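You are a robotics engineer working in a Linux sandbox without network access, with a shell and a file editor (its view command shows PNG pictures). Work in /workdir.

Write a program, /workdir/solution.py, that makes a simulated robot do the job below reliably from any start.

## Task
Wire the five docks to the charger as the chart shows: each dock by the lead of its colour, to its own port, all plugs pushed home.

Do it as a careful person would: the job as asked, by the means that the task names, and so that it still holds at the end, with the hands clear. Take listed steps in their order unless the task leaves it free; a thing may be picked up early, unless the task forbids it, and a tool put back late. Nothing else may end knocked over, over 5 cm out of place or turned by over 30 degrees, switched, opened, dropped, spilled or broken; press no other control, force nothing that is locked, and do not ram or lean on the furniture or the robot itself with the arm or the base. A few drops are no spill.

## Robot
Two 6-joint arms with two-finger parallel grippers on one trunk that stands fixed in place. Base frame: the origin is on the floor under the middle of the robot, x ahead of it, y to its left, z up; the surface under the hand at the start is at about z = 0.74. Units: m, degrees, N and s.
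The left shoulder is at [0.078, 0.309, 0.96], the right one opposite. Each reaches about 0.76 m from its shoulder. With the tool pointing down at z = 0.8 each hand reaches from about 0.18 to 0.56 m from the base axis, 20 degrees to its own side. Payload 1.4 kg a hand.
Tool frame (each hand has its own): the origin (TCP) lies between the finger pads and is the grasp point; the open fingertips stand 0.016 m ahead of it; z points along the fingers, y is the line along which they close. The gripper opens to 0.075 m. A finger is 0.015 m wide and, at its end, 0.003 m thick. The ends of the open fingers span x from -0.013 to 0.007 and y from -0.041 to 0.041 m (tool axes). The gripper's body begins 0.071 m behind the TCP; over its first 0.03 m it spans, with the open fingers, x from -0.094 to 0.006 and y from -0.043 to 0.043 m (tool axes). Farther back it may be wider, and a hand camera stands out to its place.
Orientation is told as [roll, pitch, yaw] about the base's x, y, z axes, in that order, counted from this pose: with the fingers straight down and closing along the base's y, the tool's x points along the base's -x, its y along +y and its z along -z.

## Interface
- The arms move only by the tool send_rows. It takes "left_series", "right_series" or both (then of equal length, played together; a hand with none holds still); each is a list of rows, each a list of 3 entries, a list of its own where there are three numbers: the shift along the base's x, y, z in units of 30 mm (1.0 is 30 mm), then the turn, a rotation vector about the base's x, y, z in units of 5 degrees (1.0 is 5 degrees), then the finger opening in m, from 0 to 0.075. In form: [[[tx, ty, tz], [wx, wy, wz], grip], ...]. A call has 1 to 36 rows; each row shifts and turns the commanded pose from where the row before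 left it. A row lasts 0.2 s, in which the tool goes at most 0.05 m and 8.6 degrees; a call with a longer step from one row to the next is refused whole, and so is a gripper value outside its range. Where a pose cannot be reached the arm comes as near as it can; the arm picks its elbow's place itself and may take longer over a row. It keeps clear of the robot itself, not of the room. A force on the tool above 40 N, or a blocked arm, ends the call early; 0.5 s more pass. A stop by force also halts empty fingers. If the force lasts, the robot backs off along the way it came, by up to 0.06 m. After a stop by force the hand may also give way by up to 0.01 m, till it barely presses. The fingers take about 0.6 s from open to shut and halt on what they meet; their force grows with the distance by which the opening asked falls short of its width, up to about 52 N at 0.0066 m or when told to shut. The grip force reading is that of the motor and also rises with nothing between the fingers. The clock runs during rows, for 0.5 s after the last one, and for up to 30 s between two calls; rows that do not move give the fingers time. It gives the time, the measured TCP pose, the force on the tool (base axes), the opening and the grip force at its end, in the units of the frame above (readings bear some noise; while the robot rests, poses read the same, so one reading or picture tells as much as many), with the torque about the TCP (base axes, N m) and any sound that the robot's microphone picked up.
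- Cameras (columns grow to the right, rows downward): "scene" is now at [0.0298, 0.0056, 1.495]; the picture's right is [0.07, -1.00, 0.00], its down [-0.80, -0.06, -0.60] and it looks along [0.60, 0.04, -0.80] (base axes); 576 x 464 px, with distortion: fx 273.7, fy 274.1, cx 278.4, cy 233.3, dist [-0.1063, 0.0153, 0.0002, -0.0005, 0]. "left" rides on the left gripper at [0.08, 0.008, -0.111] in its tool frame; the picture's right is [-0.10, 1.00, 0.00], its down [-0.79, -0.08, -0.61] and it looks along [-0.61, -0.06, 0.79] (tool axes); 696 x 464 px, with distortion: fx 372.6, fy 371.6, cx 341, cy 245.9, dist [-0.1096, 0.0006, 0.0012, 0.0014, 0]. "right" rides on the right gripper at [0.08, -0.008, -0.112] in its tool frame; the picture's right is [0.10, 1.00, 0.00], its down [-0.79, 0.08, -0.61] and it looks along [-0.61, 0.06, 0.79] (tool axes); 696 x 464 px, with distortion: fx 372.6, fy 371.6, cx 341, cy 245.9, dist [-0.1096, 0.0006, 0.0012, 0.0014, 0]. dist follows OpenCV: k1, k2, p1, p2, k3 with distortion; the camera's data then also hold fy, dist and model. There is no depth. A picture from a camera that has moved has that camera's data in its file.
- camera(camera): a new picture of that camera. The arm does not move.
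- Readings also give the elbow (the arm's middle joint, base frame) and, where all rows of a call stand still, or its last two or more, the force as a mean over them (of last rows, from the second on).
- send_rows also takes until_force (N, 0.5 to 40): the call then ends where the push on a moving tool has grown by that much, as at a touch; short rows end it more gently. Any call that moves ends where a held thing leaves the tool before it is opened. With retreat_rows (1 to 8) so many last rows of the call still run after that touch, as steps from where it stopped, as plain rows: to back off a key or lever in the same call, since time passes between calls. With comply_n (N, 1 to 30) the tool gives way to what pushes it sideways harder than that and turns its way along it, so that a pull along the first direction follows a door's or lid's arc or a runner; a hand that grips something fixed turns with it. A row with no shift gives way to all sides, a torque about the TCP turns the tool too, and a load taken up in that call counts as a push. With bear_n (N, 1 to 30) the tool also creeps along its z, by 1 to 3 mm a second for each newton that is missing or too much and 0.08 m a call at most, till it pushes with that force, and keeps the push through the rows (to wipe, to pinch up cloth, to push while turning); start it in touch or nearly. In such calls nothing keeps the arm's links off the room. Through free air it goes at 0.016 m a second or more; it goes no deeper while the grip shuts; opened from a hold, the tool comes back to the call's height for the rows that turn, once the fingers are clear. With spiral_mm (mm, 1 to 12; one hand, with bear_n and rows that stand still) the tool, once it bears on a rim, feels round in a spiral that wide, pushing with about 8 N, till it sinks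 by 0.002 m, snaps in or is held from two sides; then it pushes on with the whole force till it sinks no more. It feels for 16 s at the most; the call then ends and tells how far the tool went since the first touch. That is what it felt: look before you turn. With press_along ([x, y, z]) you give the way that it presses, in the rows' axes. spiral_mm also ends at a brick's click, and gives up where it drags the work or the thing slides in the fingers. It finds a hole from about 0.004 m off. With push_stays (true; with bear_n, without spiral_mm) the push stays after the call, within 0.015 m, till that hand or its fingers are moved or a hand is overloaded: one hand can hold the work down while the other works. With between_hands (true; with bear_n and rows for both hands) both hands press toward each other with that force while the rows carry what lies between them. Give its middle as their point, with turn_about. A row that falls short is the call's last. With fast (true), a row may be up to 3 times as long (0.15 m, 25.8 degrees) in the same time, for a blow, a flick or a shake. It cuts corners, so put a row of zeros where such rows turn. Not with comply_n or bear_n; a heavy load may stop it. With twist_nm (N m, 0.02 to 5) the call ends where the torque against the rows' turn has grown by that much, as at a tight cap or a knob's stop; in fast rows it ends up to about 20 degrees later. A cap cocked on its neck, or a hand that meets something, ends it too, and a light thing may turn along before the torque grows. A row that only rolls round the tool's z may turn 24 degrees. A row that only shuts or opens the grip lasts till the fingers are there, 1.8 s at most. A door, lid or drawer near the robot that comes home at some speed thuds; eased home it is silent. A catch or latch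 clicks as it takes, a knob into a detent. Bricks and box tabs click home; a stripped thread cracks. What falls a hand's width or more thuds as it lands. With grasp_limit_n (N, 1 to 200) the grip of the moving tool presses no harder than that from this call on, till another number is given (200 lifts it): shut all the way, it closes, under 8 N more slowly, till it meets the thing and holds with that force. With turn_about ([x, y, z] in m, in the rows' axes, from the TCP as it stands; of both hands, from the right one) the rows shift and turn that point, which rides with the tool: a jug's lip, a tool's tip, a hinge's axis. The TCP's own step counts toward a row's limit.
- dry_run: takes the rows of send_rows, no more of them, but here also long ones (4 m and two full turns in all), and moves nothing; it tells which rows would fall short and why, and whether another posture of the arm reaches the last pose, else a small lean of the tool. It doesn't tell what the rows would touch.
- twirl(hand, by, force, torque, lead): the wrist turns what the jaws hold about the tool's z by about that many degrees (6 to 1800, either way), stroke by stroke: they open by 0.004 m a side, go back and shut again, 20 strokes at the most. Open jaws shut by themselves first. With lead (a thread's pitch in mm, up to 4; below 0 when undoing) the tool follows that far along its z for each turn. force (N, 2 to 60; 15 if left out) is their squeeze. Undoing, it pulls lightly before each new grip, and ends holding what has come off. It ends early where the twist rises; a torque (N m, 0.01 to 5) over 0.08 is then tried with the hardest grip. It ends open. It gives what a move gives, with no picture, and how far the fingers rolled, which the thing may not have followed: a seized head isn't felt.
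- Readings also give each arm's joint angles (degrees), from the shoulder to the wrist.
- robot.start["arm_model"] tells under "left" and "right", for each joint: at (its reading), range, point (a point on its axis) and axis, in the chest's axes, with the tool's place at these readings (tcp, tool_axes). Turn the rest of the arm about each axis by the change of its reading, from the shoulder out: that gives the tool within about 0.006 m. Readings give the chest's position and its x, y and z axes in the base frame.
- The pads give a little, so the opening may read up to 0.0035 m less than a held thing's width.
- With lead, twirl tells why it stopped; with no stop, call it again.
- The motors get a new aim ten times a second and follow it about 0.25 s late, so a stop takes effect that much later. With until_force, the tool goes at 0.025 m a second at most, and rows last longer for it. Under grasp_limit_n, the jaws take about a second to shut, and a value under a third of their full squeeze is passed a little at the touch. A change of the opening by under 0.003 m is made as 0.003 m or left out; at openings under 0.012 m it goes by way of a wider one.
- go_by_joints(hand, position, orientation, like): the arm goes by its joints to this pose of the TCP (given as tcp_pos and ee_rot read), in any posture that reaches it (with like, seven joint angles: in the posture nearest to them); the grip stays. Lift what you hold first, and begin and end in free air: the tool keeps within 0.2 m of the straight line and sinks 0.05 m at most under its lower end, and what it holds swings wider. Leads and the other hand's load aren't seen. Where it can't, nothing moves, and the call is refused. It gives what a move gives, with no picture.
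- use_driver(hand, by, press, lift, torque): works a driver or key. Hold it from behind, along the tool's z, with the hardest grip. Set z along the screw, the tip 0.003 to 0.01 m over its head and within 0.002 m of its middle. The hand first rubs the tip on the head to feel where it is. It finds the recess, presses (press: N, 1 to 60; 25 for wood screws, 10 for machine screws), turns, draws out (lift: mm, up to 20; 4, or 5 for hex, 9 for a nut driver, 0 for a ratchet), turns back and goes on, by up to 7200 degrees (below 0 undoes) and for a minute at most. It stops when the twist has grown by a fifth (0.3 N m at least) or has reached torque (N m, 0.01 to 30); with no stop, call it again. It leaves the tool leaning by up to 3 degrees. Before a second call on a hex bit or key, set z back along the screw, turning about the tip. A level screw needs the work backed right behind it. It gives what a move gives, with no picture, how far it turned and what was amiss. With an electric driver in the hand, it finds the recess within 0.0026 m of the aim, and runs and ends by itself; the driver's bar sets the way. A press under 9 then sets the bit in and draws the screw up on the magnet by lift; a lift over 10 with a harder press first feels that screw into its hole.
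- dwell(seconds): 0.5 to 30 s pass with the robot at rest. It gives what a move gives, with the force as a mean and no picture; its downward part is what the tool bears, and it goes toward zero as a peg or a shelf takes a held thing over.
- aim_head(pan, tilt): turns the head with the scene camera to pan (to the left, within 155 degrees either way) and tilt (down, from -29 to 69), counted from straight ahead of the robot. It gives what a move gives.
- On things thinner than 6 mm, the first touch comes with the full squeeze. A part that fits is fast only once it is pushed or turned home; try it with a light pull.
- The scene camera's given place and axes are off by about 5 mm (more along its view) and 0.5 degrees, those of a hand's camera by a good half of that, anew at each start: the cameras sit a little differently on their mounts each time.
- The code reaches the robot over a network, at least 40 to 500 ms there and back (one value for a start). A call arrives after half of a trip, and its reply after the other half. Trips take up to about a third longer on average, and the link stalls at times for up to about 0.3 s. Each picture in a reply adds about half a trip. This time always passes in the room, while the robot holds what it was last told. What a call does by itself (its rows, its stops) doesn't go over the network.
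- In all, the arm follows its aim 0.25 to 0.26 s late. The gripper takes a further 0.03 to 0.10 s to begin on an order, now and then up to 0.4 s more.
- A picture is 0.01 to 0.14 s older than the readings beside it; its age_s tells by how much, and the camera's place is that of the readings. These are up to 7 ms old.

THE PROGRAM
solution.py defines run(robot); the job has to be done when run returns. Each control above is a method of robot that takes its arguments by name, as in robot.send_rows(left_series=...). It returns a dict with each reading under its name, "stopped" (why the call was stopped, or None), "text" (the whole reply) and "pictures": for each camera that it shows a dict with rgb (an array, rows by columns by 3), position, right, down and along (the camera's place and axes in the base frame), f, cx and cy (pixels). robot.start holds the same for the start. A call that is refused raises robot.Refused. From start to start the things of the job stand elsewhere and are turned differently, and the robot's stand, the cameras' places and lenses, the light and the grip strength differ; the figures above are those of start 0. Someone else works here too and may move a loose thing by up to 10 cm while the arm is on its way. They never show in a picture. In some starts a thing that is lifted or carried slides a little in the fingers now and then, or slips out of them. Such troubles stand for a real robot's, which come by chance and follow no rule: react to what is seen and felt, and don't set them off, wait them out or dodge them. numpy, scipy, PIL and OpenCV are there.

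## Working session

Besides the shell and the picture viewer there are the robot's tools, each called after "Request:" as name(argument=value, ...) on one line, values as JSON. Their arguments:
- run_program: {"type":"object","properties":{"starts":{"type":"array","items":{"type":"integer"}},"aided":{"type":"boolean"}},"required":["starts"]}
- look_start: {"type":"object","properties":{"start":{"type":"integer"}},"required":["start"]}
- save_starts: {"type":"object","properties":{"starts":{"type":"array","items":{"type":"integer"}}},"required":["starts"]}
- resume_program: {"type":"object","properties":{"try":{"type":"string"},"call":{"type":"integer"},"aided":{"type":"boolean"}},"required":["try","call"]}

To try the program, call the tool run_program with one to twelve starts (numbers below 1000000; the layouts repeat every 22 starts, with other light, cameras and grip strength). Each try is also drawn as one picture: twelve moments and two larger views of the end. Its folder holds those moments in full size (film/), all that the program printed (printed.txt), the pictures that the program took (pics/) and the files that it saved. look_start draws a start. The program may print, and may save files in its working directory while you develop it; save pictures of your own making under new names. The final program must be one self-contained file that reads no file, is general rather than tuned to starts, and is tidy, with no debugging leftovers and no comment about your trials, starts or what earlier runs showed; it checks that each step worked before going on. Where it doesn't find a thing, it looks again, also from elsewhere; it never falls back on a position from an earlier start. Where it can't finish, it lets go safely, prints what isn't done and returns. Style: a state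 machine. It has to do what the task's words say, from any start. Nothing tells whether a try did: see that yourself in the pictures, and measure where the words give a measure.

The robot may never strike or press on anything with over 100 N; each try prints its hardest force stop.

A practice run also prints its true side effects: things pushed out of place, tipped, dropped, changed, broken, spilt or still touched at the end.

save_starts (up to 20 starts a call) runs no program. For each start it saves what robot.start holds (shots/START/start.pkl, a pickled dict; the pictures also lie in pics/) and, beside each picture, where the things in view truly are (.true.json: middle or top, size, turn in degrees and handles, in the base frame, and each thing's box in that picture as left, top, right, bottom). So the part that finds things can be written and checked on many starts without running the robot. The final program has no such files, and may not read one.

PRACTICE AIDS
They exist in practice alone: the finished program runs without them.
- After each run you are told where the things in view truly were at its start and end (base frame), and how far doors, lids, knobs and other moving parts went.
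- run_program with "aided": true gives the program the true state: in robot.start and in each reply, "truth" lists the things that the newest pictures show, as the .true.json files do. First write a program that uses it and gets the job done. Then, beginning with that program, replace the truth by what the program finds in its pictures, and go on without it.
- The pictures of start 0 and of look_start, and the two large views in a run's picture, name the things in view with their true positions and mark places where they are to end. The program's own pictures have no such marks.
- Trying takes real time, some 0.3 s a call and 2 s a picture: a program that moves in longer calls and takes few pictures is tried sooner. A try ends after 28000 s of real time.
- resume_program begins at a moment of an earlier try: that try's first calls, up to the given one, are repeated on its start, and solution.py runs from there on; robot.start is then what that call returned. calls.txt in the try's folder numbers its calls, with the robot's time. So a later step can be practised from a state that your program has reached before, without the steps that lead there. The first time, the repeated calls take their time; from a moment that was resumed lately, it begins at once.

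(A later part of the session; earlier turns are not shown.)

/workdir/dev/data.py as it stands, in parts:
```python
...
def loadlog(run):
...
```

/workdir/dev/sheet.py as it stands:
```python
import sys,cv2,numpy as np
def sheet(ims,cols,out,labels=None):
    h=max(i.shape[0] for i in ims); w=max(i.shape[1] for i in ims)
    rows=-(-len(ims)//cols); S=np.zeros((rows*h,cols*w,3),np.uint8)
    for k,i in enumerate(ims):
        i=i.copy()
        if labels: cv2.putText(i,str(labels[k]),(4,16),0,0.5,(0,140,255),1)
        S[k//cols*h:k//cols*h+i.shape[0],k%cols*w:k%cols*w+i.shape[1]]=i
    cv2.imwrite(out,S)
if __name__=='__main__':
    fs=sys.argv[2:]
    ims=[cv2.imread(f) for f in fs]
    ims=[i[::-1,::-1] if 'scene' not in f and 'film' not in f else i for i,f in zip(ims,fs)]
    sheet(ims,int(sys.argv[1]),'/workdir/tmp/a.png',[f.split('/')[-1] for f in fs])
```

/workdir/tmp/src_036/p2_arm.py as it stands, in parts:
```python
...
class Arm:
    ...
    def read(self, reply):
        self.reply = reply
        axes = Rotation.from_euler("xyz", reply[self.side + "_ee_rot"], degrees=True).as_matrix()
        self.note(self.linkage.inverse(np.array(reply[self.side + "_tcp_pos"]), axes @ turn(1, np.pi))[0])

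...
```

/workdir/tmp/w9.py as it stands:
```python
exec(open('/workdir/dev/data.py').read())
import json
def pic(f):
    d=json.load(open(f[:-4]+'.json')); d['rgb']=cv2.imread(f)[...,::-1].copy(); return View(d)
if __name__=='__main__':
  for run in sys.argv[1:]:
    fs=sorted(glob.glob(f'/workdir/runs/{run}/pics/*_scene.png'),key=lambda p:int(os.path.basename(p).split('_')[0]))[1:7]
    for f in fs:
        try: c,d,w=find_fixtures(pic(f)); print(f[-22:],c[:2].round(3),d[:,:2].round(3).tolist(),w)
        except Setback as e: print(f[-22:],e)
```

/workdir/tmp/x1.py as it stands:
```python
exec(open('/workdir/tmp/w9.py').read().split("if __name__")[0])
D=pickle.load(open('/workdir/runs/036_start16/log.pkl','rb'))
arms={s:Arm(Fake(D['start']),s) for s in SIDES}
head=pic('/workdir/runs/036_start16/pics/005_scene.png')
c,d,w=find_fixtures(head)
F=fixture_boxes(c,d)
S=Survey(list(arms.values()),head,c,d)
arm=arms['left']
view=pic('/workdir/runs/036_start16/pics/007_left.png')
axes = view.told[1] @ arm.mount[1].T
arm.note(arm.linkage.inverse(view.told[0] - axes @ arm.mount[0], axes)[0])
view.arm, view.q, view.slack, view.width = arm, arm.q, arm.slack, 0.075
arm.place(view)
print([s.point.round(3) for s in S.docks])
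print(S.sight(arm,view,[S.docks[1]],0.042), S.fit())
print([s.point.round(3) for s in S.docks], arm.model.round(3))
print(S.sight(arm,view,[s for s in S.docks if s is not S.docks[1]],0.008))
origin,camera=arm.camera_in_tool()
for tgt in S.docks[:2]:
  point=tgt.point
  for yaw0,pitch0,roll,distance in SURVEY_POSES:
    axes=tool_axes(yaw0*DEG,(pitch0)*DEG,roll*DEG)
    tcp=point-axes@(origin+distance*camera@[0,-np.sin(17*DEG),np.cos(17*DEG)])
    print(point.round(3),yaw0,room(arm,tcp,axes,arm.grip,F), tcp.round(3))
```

View /workdir/tmp/b.png

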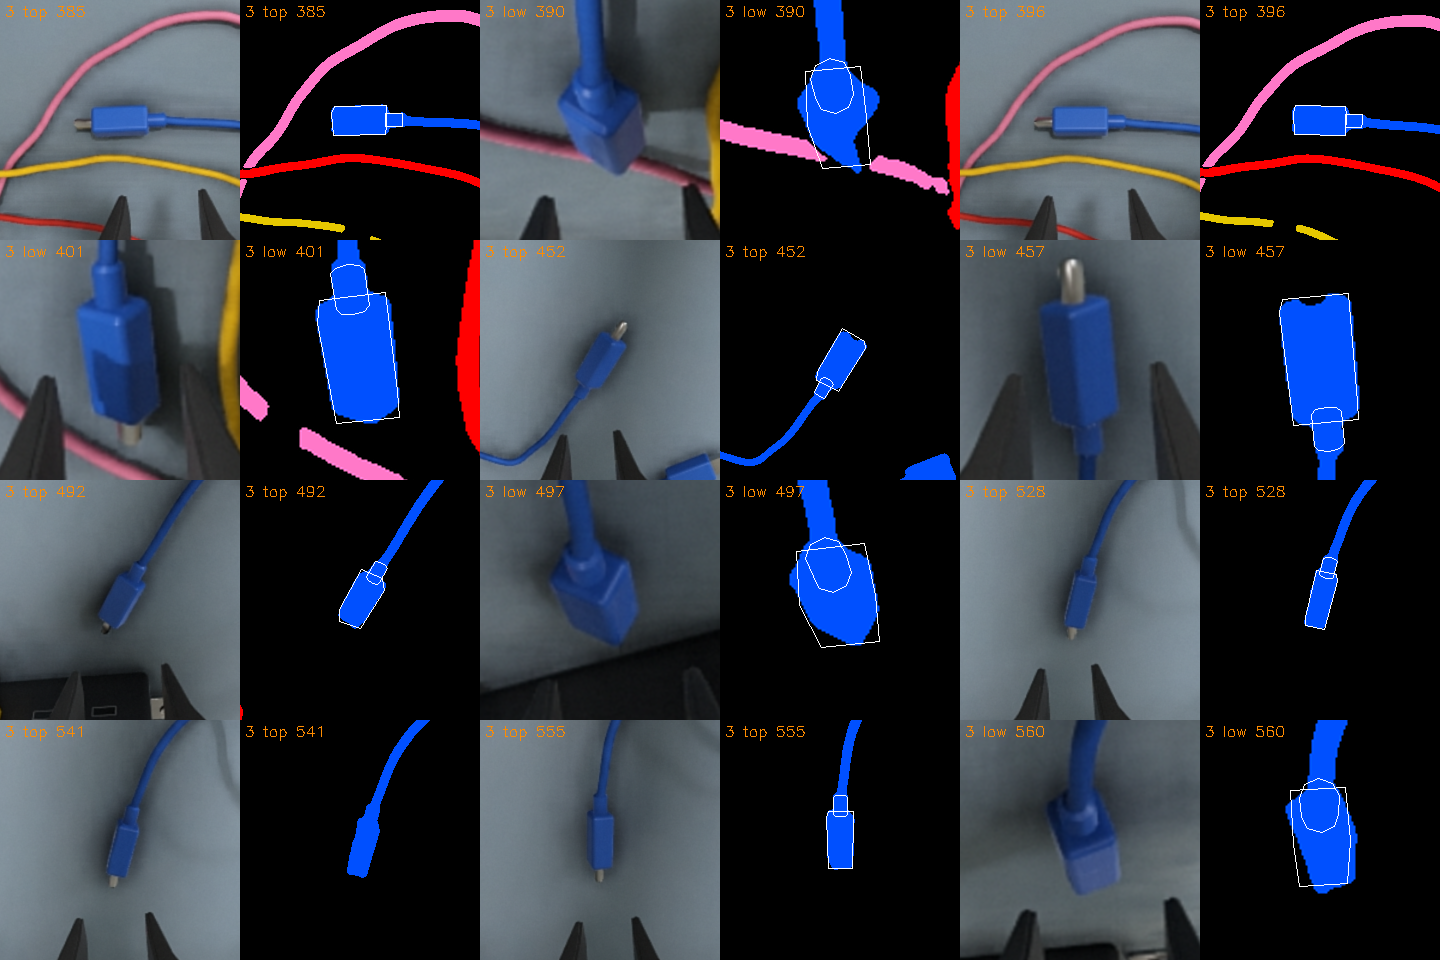

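View /workdir/tmp/a.png

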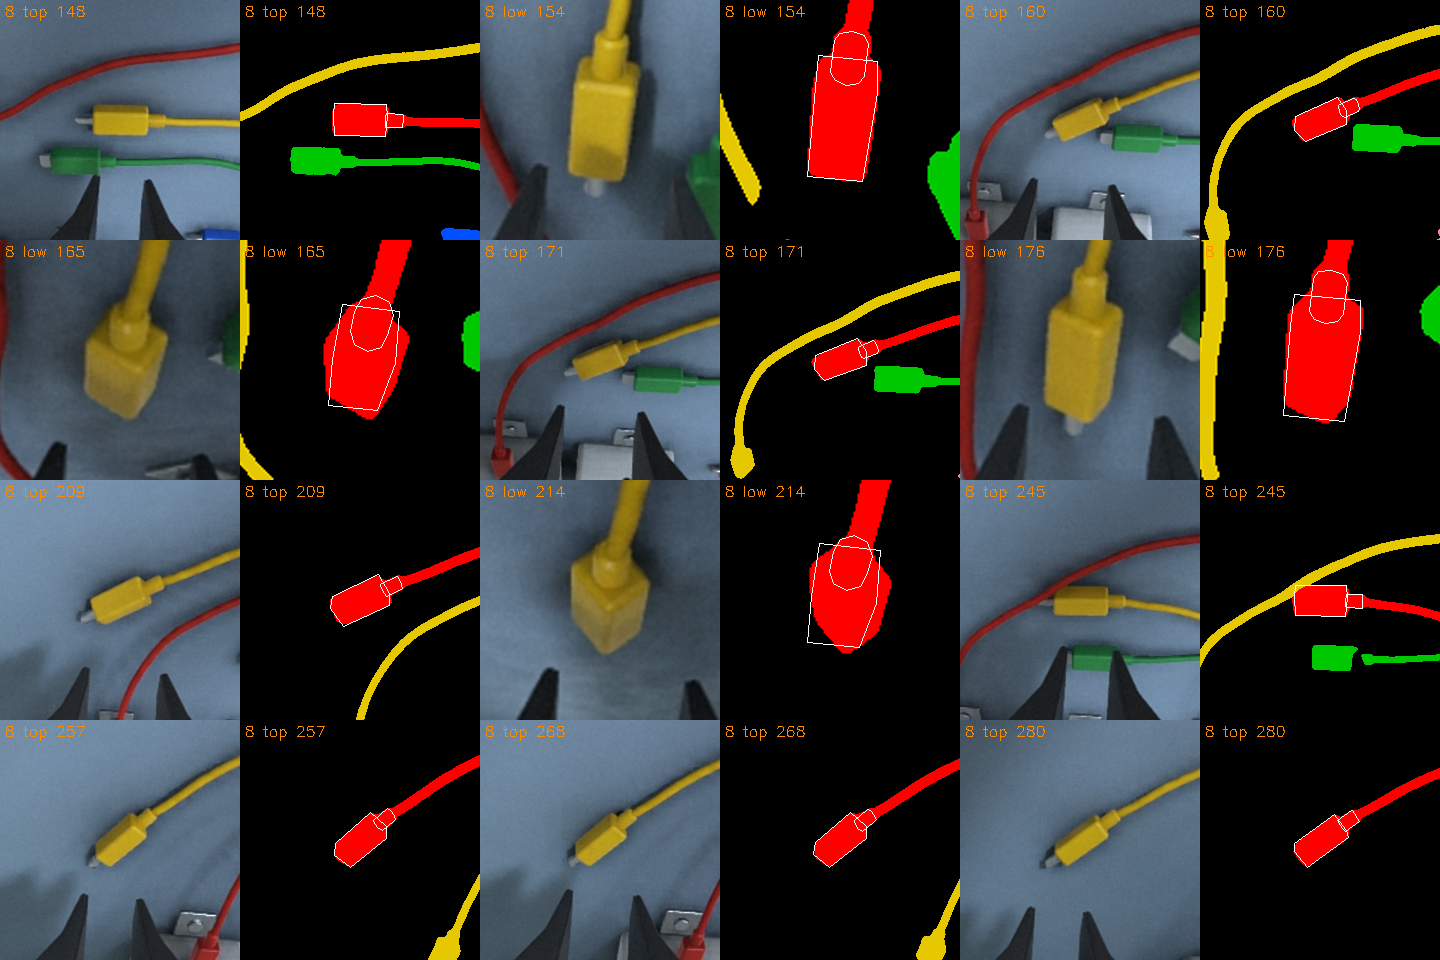

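```bash
cd /workdir; cat dev/data.py; cat dev/resume.py; cat dev/x1.py | head -60; grep -c "fingers closed to 0.01[0345]" runs/0[34]*/say.txt | grep -v ":0"; python3 - <<'E'
exec(open('/workdir/dev/data.py').read())
D=loadlog('041_start8')
for r in D['log']:
    if r.get('truth') and r['lead']==4 and r['what']!='hold' and r['n']<300: print(r['n'],r['what'],r['kind'],{k:v for k,v in r['truth'].items() if k not in('name','box')})
E
```

```text
import pickle,sys,glob,os
for f in sorted(glob.glob('/workdir/src/p*.py')): exec(compile(open(f).read(),f,'exec'))
sys.path.insert(0,'/workdir/dev')
from sheet import sheet
np.set_printoptions(precision=4,suppress=True,linewidth=200)
LAY=pickle.load(open('/workdir/tmp/lay.pkl','rb'))
STARTS=[1,2,3,4,6,8,9,10,13,17]
class Fake:
    def __init__(s,start): s.start=start
def load(k):
    D=pickle.load(open(f'/workdir/runs/024_start{k}/data.pkl','rb')); out=dict(scene=[],left=[],right=[],d=D['d'],start=D['start'])
    out['arms']={s:Arm(Fake(D['start']),s) for s in SIDES}
    for s,tag,p in D['log']:
        p['rgb']=cv2.imdecode(p['rgb'],1)
        if s=='scene': v=View(p)
        else:
            v=View.__new__(View); v.__dict__.update(p); out['arms'][s].place(v)
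        v.tag=tag; out[s].append(v)
    return out
def bgr(a): return np.ascontiguousarray(a[...,::-1])
def loadlog(run):
    D=pickle.load(open(f'/workdir/runs/{run}/log.pkl','rb'))
    D['arms']={s:Arm(Fake(D['start']),s) for s in SIDES}
    for s in SIDES: D['arms'][s].model=D['models'][s]
    D['eye']={}
    for k,e in D.get('eyes',{}).items():
        D['eye'][k]=Eye.__new__(Eye); D['eye'][k].__dict__.update(e)
    def mk(d):
        p=Plug.__new__(Plug); p.__dict__.update(d); return p
    for r in D['log']:
        v=View.__new__(View); v.__dict__.update(r['view']); v.rgb=cv2.imdecode(v.rgb,1); r['side']=v.arm; v.arm=D['arms'].get(v.arm); r.setdefault('held',r.get('what')=='hold'); r['view']=v
        for k in('guess','plug'):
            if k in r: r[k]=mk(r[k])
    return D
def crop(v,point,half=60,z=4,img=None,plugs=()):
    img=v.rgb if img is None else img
    c=v.project(point).round().astype(int)
    M=np.array([[z,0,-z*(c[0]-half)],[0,z,-z*(c[1]-half)]],float)
    out=cv2.warpAffine(img,M,(2*half*z,2*half*z),flags=cv2.INTER_CUBIC)
    out=bgr(out) if out.ndim==3 else cv2.cvtColor((out.clip(0,1)*255).astype(np.uint8),cv2.COLOR_GRAY2BGR)
    for p,col in plugs:
        for part in (SIGNS*np.array([BODY,p.width,THICK])/2,BOOT):
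            uv=(v.project(p.centre+part@p.axes.T)-c+half)*z
            cv2.polylines(out,[cv2.convexHull(uv.round().astype(np.int32))],True,col,1)
    return out

def restore(robot,run,n):
    """a Wiring as it stood at call n of a run"""
    D=pickle.load(open(f'/workdir/runs/{run}/log.pkl','rb')); now=robot.start
    R=Rec(robot); R.start=D['start']; R.n=n; w=Dev(R)
    for a in w.arms:
        a.model=D['models'][a.side]; a.read(now); a.slack=np.zeros(6); a.command=a.q.copy(); a.adrift=True
        a.grip=0.0 if a.width<0.02 else a.width
        if 'friction' in D: a.friction.__dict__.update(D['friction'][a.side])
    w.eyes={}
    for k,e in D['eyes'].items():
        eye=Eye.__new__(Eye); eye.__dict__.update(e); w.eyes[{a.side:a for a in w.arms}.get(k,k)]=eye
    w.survey=s=Survey.__new__(Survey); s.sockets=[]
    for d in D['sockets']:
        k=Socket(d['point'],d['in_dock']); k.face=d['face']; s.sockets.append(k)
    s.docks,s.ports=s.sockets[:5],s.sockets[5:]
    h=[r for r in D['log'] if r['what']=='head'][0]['view']; s.mount=np.r_[spin_between(np.eye(3),np.eye(3))+Rotation.from_matrix(h['told'][1].T@h['axes']).as_rotvec(),(h['origin']-h['told'][0])@h['told'][1]]
    feet=np.array([k.point for k in s.sockets])-EZ*(SOCKET_HEIGHT-TABLE)
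    w.fixtures=fixture_boxes(s.feet); w.planner=Planner(w.arms,w.fixtures)
    P=np.array([k.point for k in s.sockets]); c=P[7]-S0[7]; w.S=S0+np.r_[np.round(c[:2]/.05)*.05,0]
    for dock,(name,port) in enumerate(zip('blue green pink yellow red'.split(),(1,0,3,2,4))):
        lead=dock if 'colours' in D['eyes']['head'] else list(PALETTE).index(name)
        f=End(lead,'flat',s.ports[port],f"the {name} lead's charger plug"); m=End(lead,'small',s.docks[dock],f"the {name} lead's dock plug")
        f.other,m.other=m,f; w.ends+=[f,m]
    w.by={nm(e):e for e in w.ends}; w.D=D
    return w
def in_hand(w,name,n):
    r=min((r for r in w.D['log'] if r['what']=='hold'),key=lambda r:abs(r['n']-n)); arm={a.side:a for a in w.arms}[r['view']['arm']]
    p=Plug.__new__(Plug); p.__dict__.update(r['plug']); w.end=w.by[name]; w.end.other.seated=True
    tcp,axes=r['view']['tool']; w.hold=Hold(p,(tcp,axes)); w.hold.pitch=w.hold.first_pitch=np.arccos(-(axes.T@p.axes[:,2])[2])
    w.grip=Grip(arm,PUSH_PITCH); w.rounds=0; w.taken=(arm,tcp,axes); return arm

def run(robot):
    w=restore(robot,'031_start5',265); arm=in_hand(w,'Pf',265); arm.settle()
    w.align(); tcp,axes=w.aim; point=w.end.socket.point
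    def show(tag):
        arm.look(); t=TR(w,w.end)
        p=w.hold.plug(arm.pose); r=arm.reply
        say(tag,'F',r['left_contact_force'],'M',r['left_wrist_torque'],'tip',((p.tip-point)*1e3).round(1),'ypr',(np.array([p.yaw,p.tilt,p.roll])/DEG).round(1),'lag',((arm.command-arm.q)/DEG).round(1),t['centre'],t['yaw'],t['tilt']-90)
    show('start'); last=2.5
    for f,a in ((24,0),(27,0),(30,0),(33,0),(36,0),(24,4),(27,4),(30,4),(33,4),(36,4)):
        R=turn(1,-a*DEG); F=np.r_[np.linspace(.25,1,8),1,1]*f
        stop=arm.follow(np.array([point+R@(tcp-point)+EX*.006]*len(F)),np.array([R@axes]*len(F)),(np.outer(F,EX),point),hold=0)
        show((f,a))
        if arm.heard: break
        if not stop: F=np.array([.7,.4,.1,0])*f; arm.follow(np.array([point+R@(tcp-point)+EX*.006]*len(F)),np.array([R@axes]*len(F)),(np.outer(F,EX),point),hold=0)
runs/036_start13/say.txt:3
runs/036_start14/say.txt:3
runs/036_start18/say.txt:4
runs/041_start3/say.txt:7
runs/041_start8/say.txt:4
99 top small {'centre': [0.324, -0.121, 0.745], 'size': [0.013, 0.011, 0.046], 'yaw': 179.0, 'tilt': 90, 'foot_top_z': [0.74, 0.751]}
106 low small {'centre': [0.322, -0.12, 0.785], 'size': [0.013, 0.011, 0.046], 'yaw': 179.0, 'tilt': 89, 'foot_top_z': [0.779, 0.791]}
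112 top small {'centre': [0.36, -0.169, 0.746], 'size': [0.013, 0.011, 0.046], 'yaw': -138.0, 'tilt': 88, 'foot_top_z': [0.74, 0.752]}
118 low small {'centre': [0.358, -0.17, 0.785], 'size': [0.013, 0.011, 0.046], 'yaw': -138.0, 'tilt': 89, 'foot_top_z': [0.779, 0.791]}
124 top small {'centre': [0.366, -0.229, 0.746], 'size': [0.013, 0.011, 0.046], 'yaw': -149.0, 'tilt': 86, 'foot_top_z': [0.739, 0.754]}
129 low small {'centre': [0.367, -0.229, 0.746], 'size': [0.013, 0.011, 0.046], 'yaw': -149.0, 'tilt': 86, 'foot_top_z': [0.739, 0.754]}
132 head small {'centre': [0.367, -0.229, 0.746], 'size': [0.013, 0.011, 0.046], 'yaw': -149.0, 'tilt': 86, 'foot_top_z': [0.739, 0.754]}
134 top small {'centre': [0.367, -0.229, 0.746], 'size': [0.013, 0.011, 0.046], 'yaw': -149.0, 'tilt': 86, 'foot_top_z': [0.739, 0.754]}
136 top small {'centre': [0.367, -0.229, 0.746], 'size': [0.013, 0.011, 0.046], 'yaw': -149.0, 'tilt': 86, 'foot_top_z': [0.739, 0.754]}
146 head small {'centre': [0.316, -0.215, 0.746], 'size': [0.013, 0.011, 0.046], 'yaw': -176.0, 'tilt': 90, 'foot_top_z': [0.74, 0.752]}
148 top small {'centre': [0.316, -0.215, 0.746], 'size': [0.013, 0.011, 0.046], 'yaw': -176.0, 'tilt': 90, 'foot_top_z': [0.74, 0.752]}
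154 low small {'centre': [0.317, -0.214, 0.787], 'size': [0.013, 0.011, 0.046], 'yaw': -177.0, 'tilt': 90, 'foot_top_z': [0.781, 0.792]}
160 top small {'centre': [0.338, -0.268, 0.748], 'size': [0.013, 0.011, 0.046], 'yaw': -141.0, 'tilt': 90, 'foot_top_z': [0.74, 0.756]}
165 low small {'centre': [0.336, -0.27, 0.748], 'size': [0.013, 0.011, 0.046], 'yaw': -144.0, 'tilt': 90, 'foot_top_z': [0.74, 0.756]}
169 head small {'centre': [0.336, -0.27, 0.748], 'size': [0.013, 0.011, 0.046], 'yaw': -144.0, 'tilt': 90, 'foot_top_z': [0.74, 0.756]}
171 top small {'centre': [0.336, -0.27, 0.748], 'size': [0.013, 0.011, 0.046], 'yaw': -144.0, 'tilt': 90, 'foot_top_z': [0.74, 0.756]}
176 low small {'centre': [0.335, -0.27, 0.748], 'size': [0.013, 0.011, 0.046], 'yaw': -145.0, 'tilt': 90, 'foot_top_z': [0.74, 0.756]}
180 head small {'centre': [0.335, -0.27, 0.748], 'size': [0.013, 0.011, 0.046], 'yaw': -145.0, 'tilt': 90, 'foot_top_z': [0.74, 0.756]}
182 top small {'centre': [0.335, -0.27, 0.748], 'size': [0.013, 0.011, 0.046], 'yaw': -145.0, 'tilt': 90, 'foot_top_z': [0.74, 0.756]}
184 top small {'centre': [0.335, -0.27, 0.748], 'size': [0.013, 0.011, 0.046], 'yaw': -145.0, 'tilt': 90, 'foot_top_z': [0.74, 0.756]}
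194 head small {'centre': [0.295, -0.209, 0.747], 'size': [0.013, 0.011, 0.046], 'yaw': 160.0, 'tilt': 90, 'foot_top_z': [0.74, 0.754]}
196 top small {'centre': [0.295, -0.209, 0.747], 'size': [0.013, 0.011, 0.046], 'yaw': 160.0, 'tilt': 90, 'foot_top_z': [0.74, 0.754]}
203 low small {'centre': [0.292, -0.21, 0.785], 'size': [0.013, 0.011, 0.046], 'yaw': 160.0, 'tilt': 91, 'foot_top_z': [0.779, 0.792]}
209 top small {'centre': [0.321, -0.335, 0.749], 'size': [0.013, 0.011, 0.046], 'yaw': -145.0, 'tilt': 90, 'foot_top_z': [0.74, 0.757]}
214 low small {'centre': [0.319, -0.337, 0.749], 'size': [0.013, 0.011, 0.046], 'yaw': -150.0, 'tilt': 90, 'foot_top_z': [0.74, 0.757]}
218 head small {'centre': [0.32, -0.337, 0.749], 'size': [0.013, 0.011, 0.046], 'yaw': -150.0, 'tilt': 90, 'foot_top_z': [0.74, 0.757]}
220 top small {'centre': [0.32, -0.337, 0.749], 'size': [0.013, 0.011, 0.046], 'yaw': -150.0, 'tilt': 90, 'foot_top_z': [0.74, 0.757]}
225 low small {'centre': [0.319, -0.338, 0.749], 'size': [0.013, 0.011, 0.046], 'yaw': -150.0, 'tilt': 90, 'foot_top_z': [0.74, 0.757]}
229 head small {'centre': [0.319, -0.338, 0.749], 'size': [0.013, 0.011, 0.046], 'yaw': -150.0, 'tilt': 90, 'foot_top_z': [0.74, 0.757]}
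231 top small {'centre': [0.319, -0.338, 0.749], 'size': [0.013, 0.011, 0.046], 'yaw': -150.0, 'tilt': 90, 'foot_top_z': [0.74, 0.757]}
233 top small {'centre': [0.319, -0.338, 0.749], 'size': [0.013, 0.011, 0.046], 'yaw': -150.0, 'tilt': 90, 'foot_top_z': [0.74, 0.757]}
243 head small {'centre': [0.31, -0.251, 0.747], 'size': [0.013, 0.011, 0.046], 'yaw': -175.0, 'tilt': 90, 'foot_top_z': [0.74, 0.753]}
245 top small {'centre': [0.31, -0.251, 0.747], 'size': [0.013, 0.011, 0.046], 'yaw': -175.0, 'tilt': 90, 'foot_top_z': [0.74, 0.753]}
251 low small {'centre': [0.309, -0.251, 0.787], 'size': [0.013, 0.011, 0.046], 'yaw': -1.0, 'tilt': 90, 'foot_top_z': [0.781, 0.794]}
257 top small {'centre': [0.361, -0.387, 0.747], 'size': [0.013, 0.011, 0.046], 'yaw': -128.0, 'tilt': 90, 'foot_top_z': [0.74, 0.754]}
262 low small {'centre': [0.361, -0.389, 0.747], 'size': [0.013, 0.011, 0.046], 'yaw': 13.0, 'tilt': 90, 'foot_top_z': [0.74, 0.753]}
266 head small {'centre': [0.361, -0.389, 0.747], 'size': [0.013, 0.011, 0.046], 'yaw': -131.0, 'tilt': 90, 'foot_top_z': [0.74, 0.754]}
268 top small {'centre': [0.361, -0.389, 0.747], 'size': [0.013, 0.011, 0.046], 'yaw': -131.0, 'tilt': 90, 'foot_top_z': [0.74, 0.754]}
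274 low small {'centre': [0.362, -0.388, 0.784], 'size': [0.013, 0.011, 0.046], 'yaw': 143.0, 'tilt': 89, 'foot_top_z': [0.778, 0.791]}
280 top small {'centre': [0.362, -0.447, 0.746], 'size': [0.013, 0.011, 0.046], 'yaw': -156.0, 'tilt': 90, 'foot_top_z': [0.74, 0.753]}
285 low small {'centre': [0.361, -0.448, 0.747], 'size': [0.013, 0.011, 0.046], 'yaw': 40.0, 'tilt': 90, 'foot_top_z': [0.74, 0.753]}
289 head small {'centre': [0.361, -0.448, 0.746], 'size': [0.013, 0.011, 0.046], 'yaw': -155.0, 'tilt': 90, 'foot_top_z': [0.74, 0.753]}
```

```bash
cd /workdir; cat src/p1_core.py src/p2_arm.py
```

```text
import itertools

import cv2
import numpy as np
from scipy import ndimage
from scipy.optimize import least_squares, lsq_linear
from scipy.spatial.transform import Rotation

# ----------------------------------------------------------------------------
# Geometry. Lengths in metres, angles in radians, z up, x into the sockets.
# ----------------------------------------------------------------------------

DEG = np.pi / 180
EX, EY, EZ = np.eye(3)
TABLE = 0.74
SIDES = ("left", "right")


class Setback(Exception):
    """A step did not work; the state machine decides what to try next."""


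def turn(axis, angle):
    """Rotation matrices about the x, y or z axis (0, 1, 2)."""
    angle = np.asarray(angle, float)
    i, j = (axis + 1) % 3, (axis + 2) % 3
    m = np.zeros(angle.shape + (3, 3))
    m[..., axis, axis] = 1
    m[..., i, i] = m[..., j, j] = np.cos(angle)
    m[..., j, i] = np.sin(angle)
    m[..., i, j] = -m[..., j, i]
    return m


def tool_axes(yaw, pitch, roll=0.0):
    """Tool axes with the fingers pitched forward from straight down."""
    return turn(2, yaw) @ turn(0, roll) @ turn(1, np.pi - np.asarray(pitch))


def spin(vector):
    return Rotation.from_rotvec(vector).as_matrix()


def spin_between(new, old):
    return Rotation.from_matrix(new @ np.swapaxes(old, -1, -2)).as_rotvec()


def apply(axes, vector):
    return (axes @ np.asarray(vector, float)[..., None])[..., 0]


def wrap(angle):
    return (angle + np.pi) % (2 * np.pi) - np.pi


def length(vector):
    return np.linalg.norm(vector, axis=-1)


def bearing(vector):
    return np.arctan2(vector[..., 1], vector[..., 0])


class Linkage:
    """Kinematics of one arm: a base turn, three parallel joints and a wrist."""

    def __init__(self, model, chest):
        used = [0, 1, 3, 4, 5, 6]
        points = np.array(model["point"])[used] + chest
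        tcp = np.array(model["tcp"]) + chest
        self.start = tcp, Rotation.from_matrix(np.transpose(model["tool_axes"])).as_matrix()
        fingers = self.start[1][:, 2]
        wrist = points[5] + fingers * ((points[4] - points[5]) @ fingers)
        self.base = np.r_[points[0, :2], points[1, 2]]
        chain = np.vstack([points[1:4], wrist]) - self.base
        self.shoulder = length(chain[0])
        self.links = length(np.diff(chain, axis=0))
        self.tool = (tcp - wrist) @ self.start[1]
        self.limits = np.tile([-np.pi, np.pi], (6, 1))
        q = self.inverse(*self.start)[0]
        sense = np.sign((self.forward(q)[3] * np.array(model["axis"])[used]).sum(1))
        room = (np.array(model["range"]) - np.array(model["at"])[:, None])[used] * DEG
        self.limits = np.sort(q[:, None] + sense[:, None] * room, 1)

    def forward(self, q):
        """TCP, tool axes, and the joints' points and axes."""
        slopes = np.cumsum(q[..., 1:4], -1)
        yaw = turn(2, q[..., 0])
        out, across = yaw[..., 0], yaw[..., 1]
        points = [self.base + 0 * out, self.base + self.shoulder * out]
        for k, link in enumerate(self.links):
            slope = slopes[..., k, None]
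            points.append(points[-1] + link * (np.sin(slope) * out + np.cos(slope) * EZ))
        wrist = yaw @ turn(1, slopes[..., 2])
        axes = wrist @ turn(0, q[..., 4] - np.pi / 2) @ turn(2, q[..., 5])
        hinges = [EZ + 0 * out, across, across, across, wrist[..., 0], axes[..., 2]]
        return (points[-1] + axes @ self.tool, axes,
                np.stack(points + points[-1:], -2), np.stack(hinges, -2))

    def inverse(self, tcp, axes):
        """Joint angles and their margin to the limits (below zero: out of reach)."""
        wrist = tcp - axes @ self.tool - self.base
        q1 = bearing(wrist)
        m = turn(2, -q1) @ axes
        slope = np.arctan2(m[..., 0, 2], m[..., 2, 2]) % (2 * np.pi)
        upper, fore, hand = self.links
        r = length(wrist[..., :2]) - self.shoulder - hand * np.sin(slope)
        z = wrist[..., 2] - hand * np.cos(slope)
        cosine = (r * r + z * z - upper ** 2 - fore ** 2) / (2 * upper * fore)
        q3 = np.arccos(np.clip(cosine, -1, 1))
        q2 = np.arctan2(r, z) - np.arctan2(fore * np.sin(q3), upper + fore * np.cos(q3))
        q5 = np.pi / 2 - np.arcsin(np.clip(m[..., 1, 2], -1, 1))
        q6 = np.arctan2(m[..., 1, 0], m[..., 1, 1])
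        q = np.stack(np.broadcast_arrays(q1, q2, q3, slope - q2 - q3, q5, q6), -1)
        margin = np.minimum(q - self.limits[:, 0], self.limits[:, 1] - q).min(-1)
        return q, np.minimum(margin, q3 - 15 * DEG)

    def weight_torque(self, q):
        """Rough torque of the arm's own weight at each joint."""
        _, axes, points, hinges = self.forward(q)
        centres = np.concatenate([(points[..., 1:4, :] + points[..., 2:5, :]) / 2,
                                  points[..., 5:, :] + axes[..., None, :, 2] * 0.035,
                                  points[..., 5:, :] + axes[..., None, :, 2] * 0.095], -2)
        weights = -9.81 * np.array([1.5, 1.0, 0.45, 0.4, 0.7]) * np.triu(np.ones((6, 5)), -1)
        levers = weights @ centres - weights.sum(1)[:, None] * points
        return (np.cross(levers, EZ) * hinges).sum(-1)


class Friction:
    """Learns how far each soft joint trails its command, by direction and load."""

    PRIOR = DEG * np.array([[0, 0, .35, 0], [.3, -.05, .3, .105], [-.1, 0, .25, .11],
                            [.3, -.5, .45, .35], [0, -.7, .6, .35], [0, 0, .55, 0]])
    DOUBT = DEG * np.array([[.08, 0, .08, 0], [.3, .04, .15, .02], [.3, .05, .15, .02],
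                            [.5, .5, .15, .15], [.15, .5, .12, .15], [.1, 0, .12, 0]])

    def __init__(self):
        self.terms = self.PRIOR.copy()
        self.doubt = np.array([np.diag(d ** 2) for d in self.DOUBT])

    @staticmethod
    def features(load, way):
        return np.stack(np.broadcast_arrays(1.0, load, way, way * abs(load)), -1)

    def lag(self, load, way):
        return (self.features(load, way) * self.terms).sum(-1)

    def learn(self, load, way, lag, travel):
        drift = (0.03 * DEG) ** 2 * (1 + min(travel / (3 * DEG), 12))
        for j in np.nonzero(way)[0]:
            f = self.features(load[j], way[j])
            self.doubt[j] += np.diag([drift, 0, drift / 3, 0])
            spread = self.doubt[j] @ f
            gain = spread / (f @ spread + (0.1 * DEG) ** 2)
            self.terms[j] += gain * np.clip(lag[j] - f @ self.terms[j], -0.8 * DEG, 0.8 * DEG)
            self.doubt[j] -= np.outer(gain, spread)


class View:
    """One picture with its lens and the place it was taken from."""

    def __init__(self, picture):
        self.rgb = np.asarray(picture["rgb"])
        self.lens = np.array([[picture["f"], 0, picture["cx"]],
                              [0, picture.get("fy", picture["f"]), picture["cy"]], [0, 0, 1.0]])
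        self.dist = np.array(picture.get("dist", np.zeros(5)), float)
        axes = np.transpose([picture["right"], picture["down"], picture["along"]])
        self.told = np.array(picture["position"], float), Rotation.from_matrix(axes).as_matrix()
        self.origin, self.axes = self.told

    def pixels(self, local):
        """Pixels of points in camera axes; points well out of view land far outside."""
        depth = np.maximum(local[..., 2], 1e-4)
        x, y = local[..., 0] / depth, local[..., 1] / depth
        r = np.minimum(x * x + y * y, 2.5)
        k1, k2, p1, p2, k3 = self.dist
        gain = 1 + r * (k1 + r * (k2 + r * k3))
        x0, y0 = np.clip(x, -2, 2), np.clip(y, -2, 2)
        bent = np.stack([x * gain + 2 * p1 * x0 * y0 + p2 * (r + 2 * x0 * x0),
                         y * gain + 2 * p2 * x0 * y0 + p1 * (r + 2 * y0 * y0)], -1)
        return bent * np.diag(self.lens)[:2] + self.lens[:2, 2]

    def project(self, points):
        return self.pixels((points - self.origin) @ self.axes)

    def sees(self, points, border=0):
        uv = self.project(points)
        return ((uv >= border) & (uv <= np.array(self.rgb.shape[1::-1]) - 1 - border)).all(-1)

    def rays(self, uv):
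        uv = np.asarray(uv, float)
        flat = cv2.undistortPointsIter(uv.reshape(-1, 1, 2), self.lens, self.dist, None, None,
                                       (cv2.TERM_CRITERIA_COUNT, 25, 0)).reshape(uv.shape)
        return np.concatenate([flat, np.ones(uv.shape[:-1] + (1,))], -1) @ self.axes.T

    def on_plane(self, uv, axis, value):
        rays = self.rays(uv)
        return self.origin + rays * ((value - self.origin[axis]) / rays[..., axis])[..., None]

    def sample(self, image, points, smooth=cv2.INTER_LINEAR):
        """The image at a grid of points in space; zero where they are out of view."""
        uv = np.clip(self.project(points), -1e4, 1e4).astype(np.float32)
        return cv2.remap(image, uv[..., 0], uv[..., 1], smooth)


# ----------------------------------------------------------------------------
# One arm: where its hand truly is, and how to move it in spite of soft joints.
# ----------------------------------------------------------------------------

OPEN = 0.075
OFFSET, SHIFT, MOUNT_TURN, MOUNT_SHIFT, PLAY, SAG = (
    slice(0, 6), slice(6, 9), slice(9, 12), slice(12, 15), slice(15, 21), slice(21, 27))
MODEL_PRIOR = np.r_[np.zeros(15), DEG * np.array([.22, .06, .03, 0, .1, 0]),
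                    0, .0015, .002, .006, .002, 0]
MODEL_DOUBT = np.r_[DEG * np.array([1, 1.5, 1.5, 4, 4, 4]), [.03] * 3, [.5 * DEG] * 3, [.003] * 3,
                    DEG * np.array([.08, .05, .04, .04, .08, .04]),
                    1e-5, .0007, .001, .002, .002, 1e-5]
SOFTNESS = np.array([.0135, .014, .015, .107, .105, .1])    # radians per newton metre
PLAY_WIDTH = 0.2 * DEG


class Arm:
    def __init__(self, robot, side):
        self.robot, self.side = robot, side
        chest = np.array([0, 0, round(robot.start["chest position"][2], 3)])
        self.linkage = Linkage(robot.start["arm_model"][side], chest)
        self.friction = Friction()
        self.model = MODEL_PRIOR.copy()
        tcp, axes = self.linkage.start
        origin, camera = View(robot.start["pictures"][side]).told
        self.mount = (origin - tcp) @ axes, axes.T @ camera
        self.q = self.command = self.linkage.inverse(tcp, axes)[0]
        self.slack = np.zeros(6)
        self.grip = OPEN
        self.reply = robot.start
        self.heard = []
        self.adrift = False

    # -- the calibrated model

    def true_pose(self, q, slack, model=None, load=None):
        model = self.model if model is None else model
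        load = self.linkage.weight_torque(q) if load is None else load
        tcp, axes, _, _ = self.linkage.forward(
            q + model[OFFSET] - model[PLAY] * slack + model[SAG] * load)
        return tcp + model[SHIFT], axes

    def camera_in_tool(self, model=None):
        model = self.model if model is None else model
        return self.mount[0] + model[MOUNT_SHIFT], spin(model[MOUNT_TURN]) @ self.mount[1]

    def camera_pose(self, tcp, axes, model=None):
        origin, camera = self.camera_in_tool(model)
        return tcp + axes @ origin, axes @ camera

    def joints_for(self, tcp, axes):
        """Motor angles (play left aside) for a true pose, and their margin."""
        q, margin = self.linkage.inverse(tcp - self.model[SHIFT], axes)
        motors = q - self.model[OFFSET] - self.model[SAG] * self.linkage.weight_torque(q)
        limits = self.linkage.limits
        return motors, np.minimum(margin, np.minimum(motors - limits[:, 0], limits[:, 1] - motors).min(-1))

    @property
    def pose(self):
        return self.true_pose(self.q, self.slack)

    @property
    def width(self):
        return self.reply[self.side + "_width"]

    def look(self):
        view = View(self.robot.camera(camera=self.side)["pictures"][self.side])
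        axes = view.told[1] @ self.mount[1].T
        self.note(self.linkage.inverse(view.told[0] - axes @ self.mount[0], axes)[0])
        view.arm, view.q, view.slack, view.width = self, self.q, self.slack, self.width
        return self.place(view)

    def place(self, view):
        view.tool = self.true_pose(view.q, view.slack)
        view.origin, view.axes = self.camera_pose(*view.tool)
        return view

    # -- moving

    def note(self, q):
        self.slack = np.clip(self.slack + (q - self.q) / PLAY_WIDTH, -1, 1)
        self.q = q

    def read(self, reply):
        self.reply = reply
        axes = Rotation.from_euler("xyz", reply[self.side + "_ee_rot"], degrees=True).as_matrix()
        self.note(self.linkage.inverse(np.array(reply[self.side + "_tcp_pos"]), axes @ turn(1, np.pi))[0])

    def send(self, commands, hold):
        """Plays joint commands as rows; returns why the robot stopped, or None."""
        commands = np.vstack([self.command, commands])
        tcp, axes, _, _ = self.linkage.forward(commands)
        rows = []
        for k in range(1, len(commands)):
            shift, twist = tcp[k] - tcp[k - 1], spin_between(axes[k], axes[k - 1]) / DEG
            n = int(max(length(shift) / 0.049, length(twist) / 8.5)) + 1
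            rows += [[(shift / 0.03 / n).tolist(), (twist / 5 / n).tolist(), self.grip]] * n
        rows += [[[0, 0, 0], [0, 0, 0], self.grip]] * hold
        self.command = commands[-1]
        for part in np.array_split(np.arange(len(rows)), (len(rows) + 35) // 36):
            reply = self.robot.send_rows(**{self.side + "_series": [rows[k] for k in part]})
            self.adrift |= bool(reply["stopped"]) or "out of reach" in reply["text"]
            if reply.get("heard"):
                self.heard.append(str(reply["heard"]))
            if reply["stopped"]:
                break
        return reply

    def follow(self, tcp, axes, force=None, hold=2, free=True):
        """Follows true poses, one a row, leading each joint by its friction.

        force: one push per row (newtons, base axes) and the point where it acts.
        """
        links, margin = self.joints_for(tcp, axes)
        if margin.min() < 0.5 * DEG:
            raise Setback("a pose is out of reach")
        loads = self.linkage.weight_torque(links)
        play = self.model[PLAY]
        start = self.q
        target, link = self.q.copy(), self.q - play * self.slack
        middle = self.friction.lag(loads[0], 0)
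        lead = np.clip((self.command - self.q - middle) / (self.friction.lag(loads[0], 1) - middle), -.6, .6)
        way, turned, commands = np.zeros(6), self.q.copy(), []
        for wanted, load in zip(links, loads):
            moves = abs(wanted - link) > np.where(np.sign(wanted - link) == way, 0, 0.08 * DEG)
            new_way = np.where(moves, np.sign(wanted - link), way)
            turned = np.where(new_way != way, target, turned)
            link = np.where(moves, wanted, link)
            target = np.where(moves, wanted + play * new_way, target)
            way = new_way
            commands.append(target + self.friction.lag(load, np.where(way != 0, way, lead * 0.5)))
        commands = np.array(commands)
        if force is not None:
            pushes, point = force
            _, _, points, hinges = self.linkage.forward(links)
            levers = np.cross(hinges, point - self.model[SHIFT] - points)
            commands += apply(levers, pushes) * SOFTNESS
        reply = self.send(commands, hold)
        self.note(turned)
        self.read(reply)
        if reply["stopped"]:
            self.command = self.q.copy()
        elif free and force is None and hold >= 2 and not self.adrift:
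            settled = (self.q - turned) * way > 0.7 * DEG
            self.friction.learn(loads[-1], way * settled, self.command - self.q, length(self.q - start))
        return reply["stopped"]

    def settle(self):
        """In free air after a stop: makes the robot's command known again."""
        if self.adrift:
            reply, q = self.reply, self.q
            self.read(self.robot.go_by_joints(
                hand=self.side, position=list(reply[self.side + "_tcp_pos"]),
                orientation=list(reply[self.side + "_ee_rot"]), like=list(reply[self.side + "_joint angles"])))
            self.command, self.adrift = q, False

    @staticmethod
    def sweep(poses, step, twist, ease=True):
        """Rows through a list of poses, slowing down at the end."""
        legs = [(a, b[0] - a[0], spin_between(b[1], a[1])) for a, b in zip(poses, poses[1:])]
        spans = np.array([max(length(d) / step, length(w) / twist, 1e-6) for _, d, w in legs])
        total = spans.sum()
        tail = [gap for gap in (0.85, 0.3, 0.08) if gap < total * 0.8] if ease else []
        run = total - (tail[0] if tail else 0)
        marks = np.r_[np.linspace(0, run, int(np.ceil(run)) + 1)[1:], total - np.array(tail[1:] + [0] * bool(tail))]
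        tcp, axes = [], []
        for mark in marks:
            k = min(np.searchsorted(np.cumsum(spans), mark - 1e-9), len(legs) - 1)
            (p, a), d, w = legs[k]
            part = (mark - spans[:k].sum()) / spans[k]
            tcp.append(p + d * part)
            axes.append(spin(w * part) @ a)
        return np.array(tcp), np.array(axes)

    def move(self, *poses, step=0.03, twist=6.5 * DEG, hold=2, free=True):
        self.travel(*self.sweep([self.pose, *poses], step, twist), hold=hold, free=free)

    def travel(self, tcp, axes, **options):
        stop = self.follow(tcp, axes, **options)
        if stop:
            raise Setback(f"the {self.side} arm stopped: {stop}")

    def rise(self, height):
        """Lifts the hand from wherever it is, as straight as the joints' limits allow."""
        q, commands = self.q, []
        for _ in range(4):
            tcp, _, points, hinges = self.linkage.forward(q)
            rates = np.hstack([np.cross(hinges, tcp - points), 0.05 * hinges]).T
            room = (self.linkage.limits - q[:, None]) * 0.5 + [0.2 * DEG, -0.2 * DEG]
            q = q + lsq_linear(rates, np.r_[EZ * height / 4, 0, 0, 0], room.clip(-8 * DEG, 8 * DEG).T).x
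            commands.append(q + self.friction.lag(self.linkage.weight_torque(q), np.sign(q - self.q)))
        reply = self.send(np.array(commands), 2)
        self.read(reply)
        if reply["stopped"]:
            self.command = self.q.copy()

    def set_grip(self, opening, rows=3):
        self.grip = float(np.clip(opening, 0, OPEN))
        reply = self.send(np.empty((0, 6)), rows)
        self.read(reply)
        if reply["stopped"]:
            self.command = self.q.copy()
```

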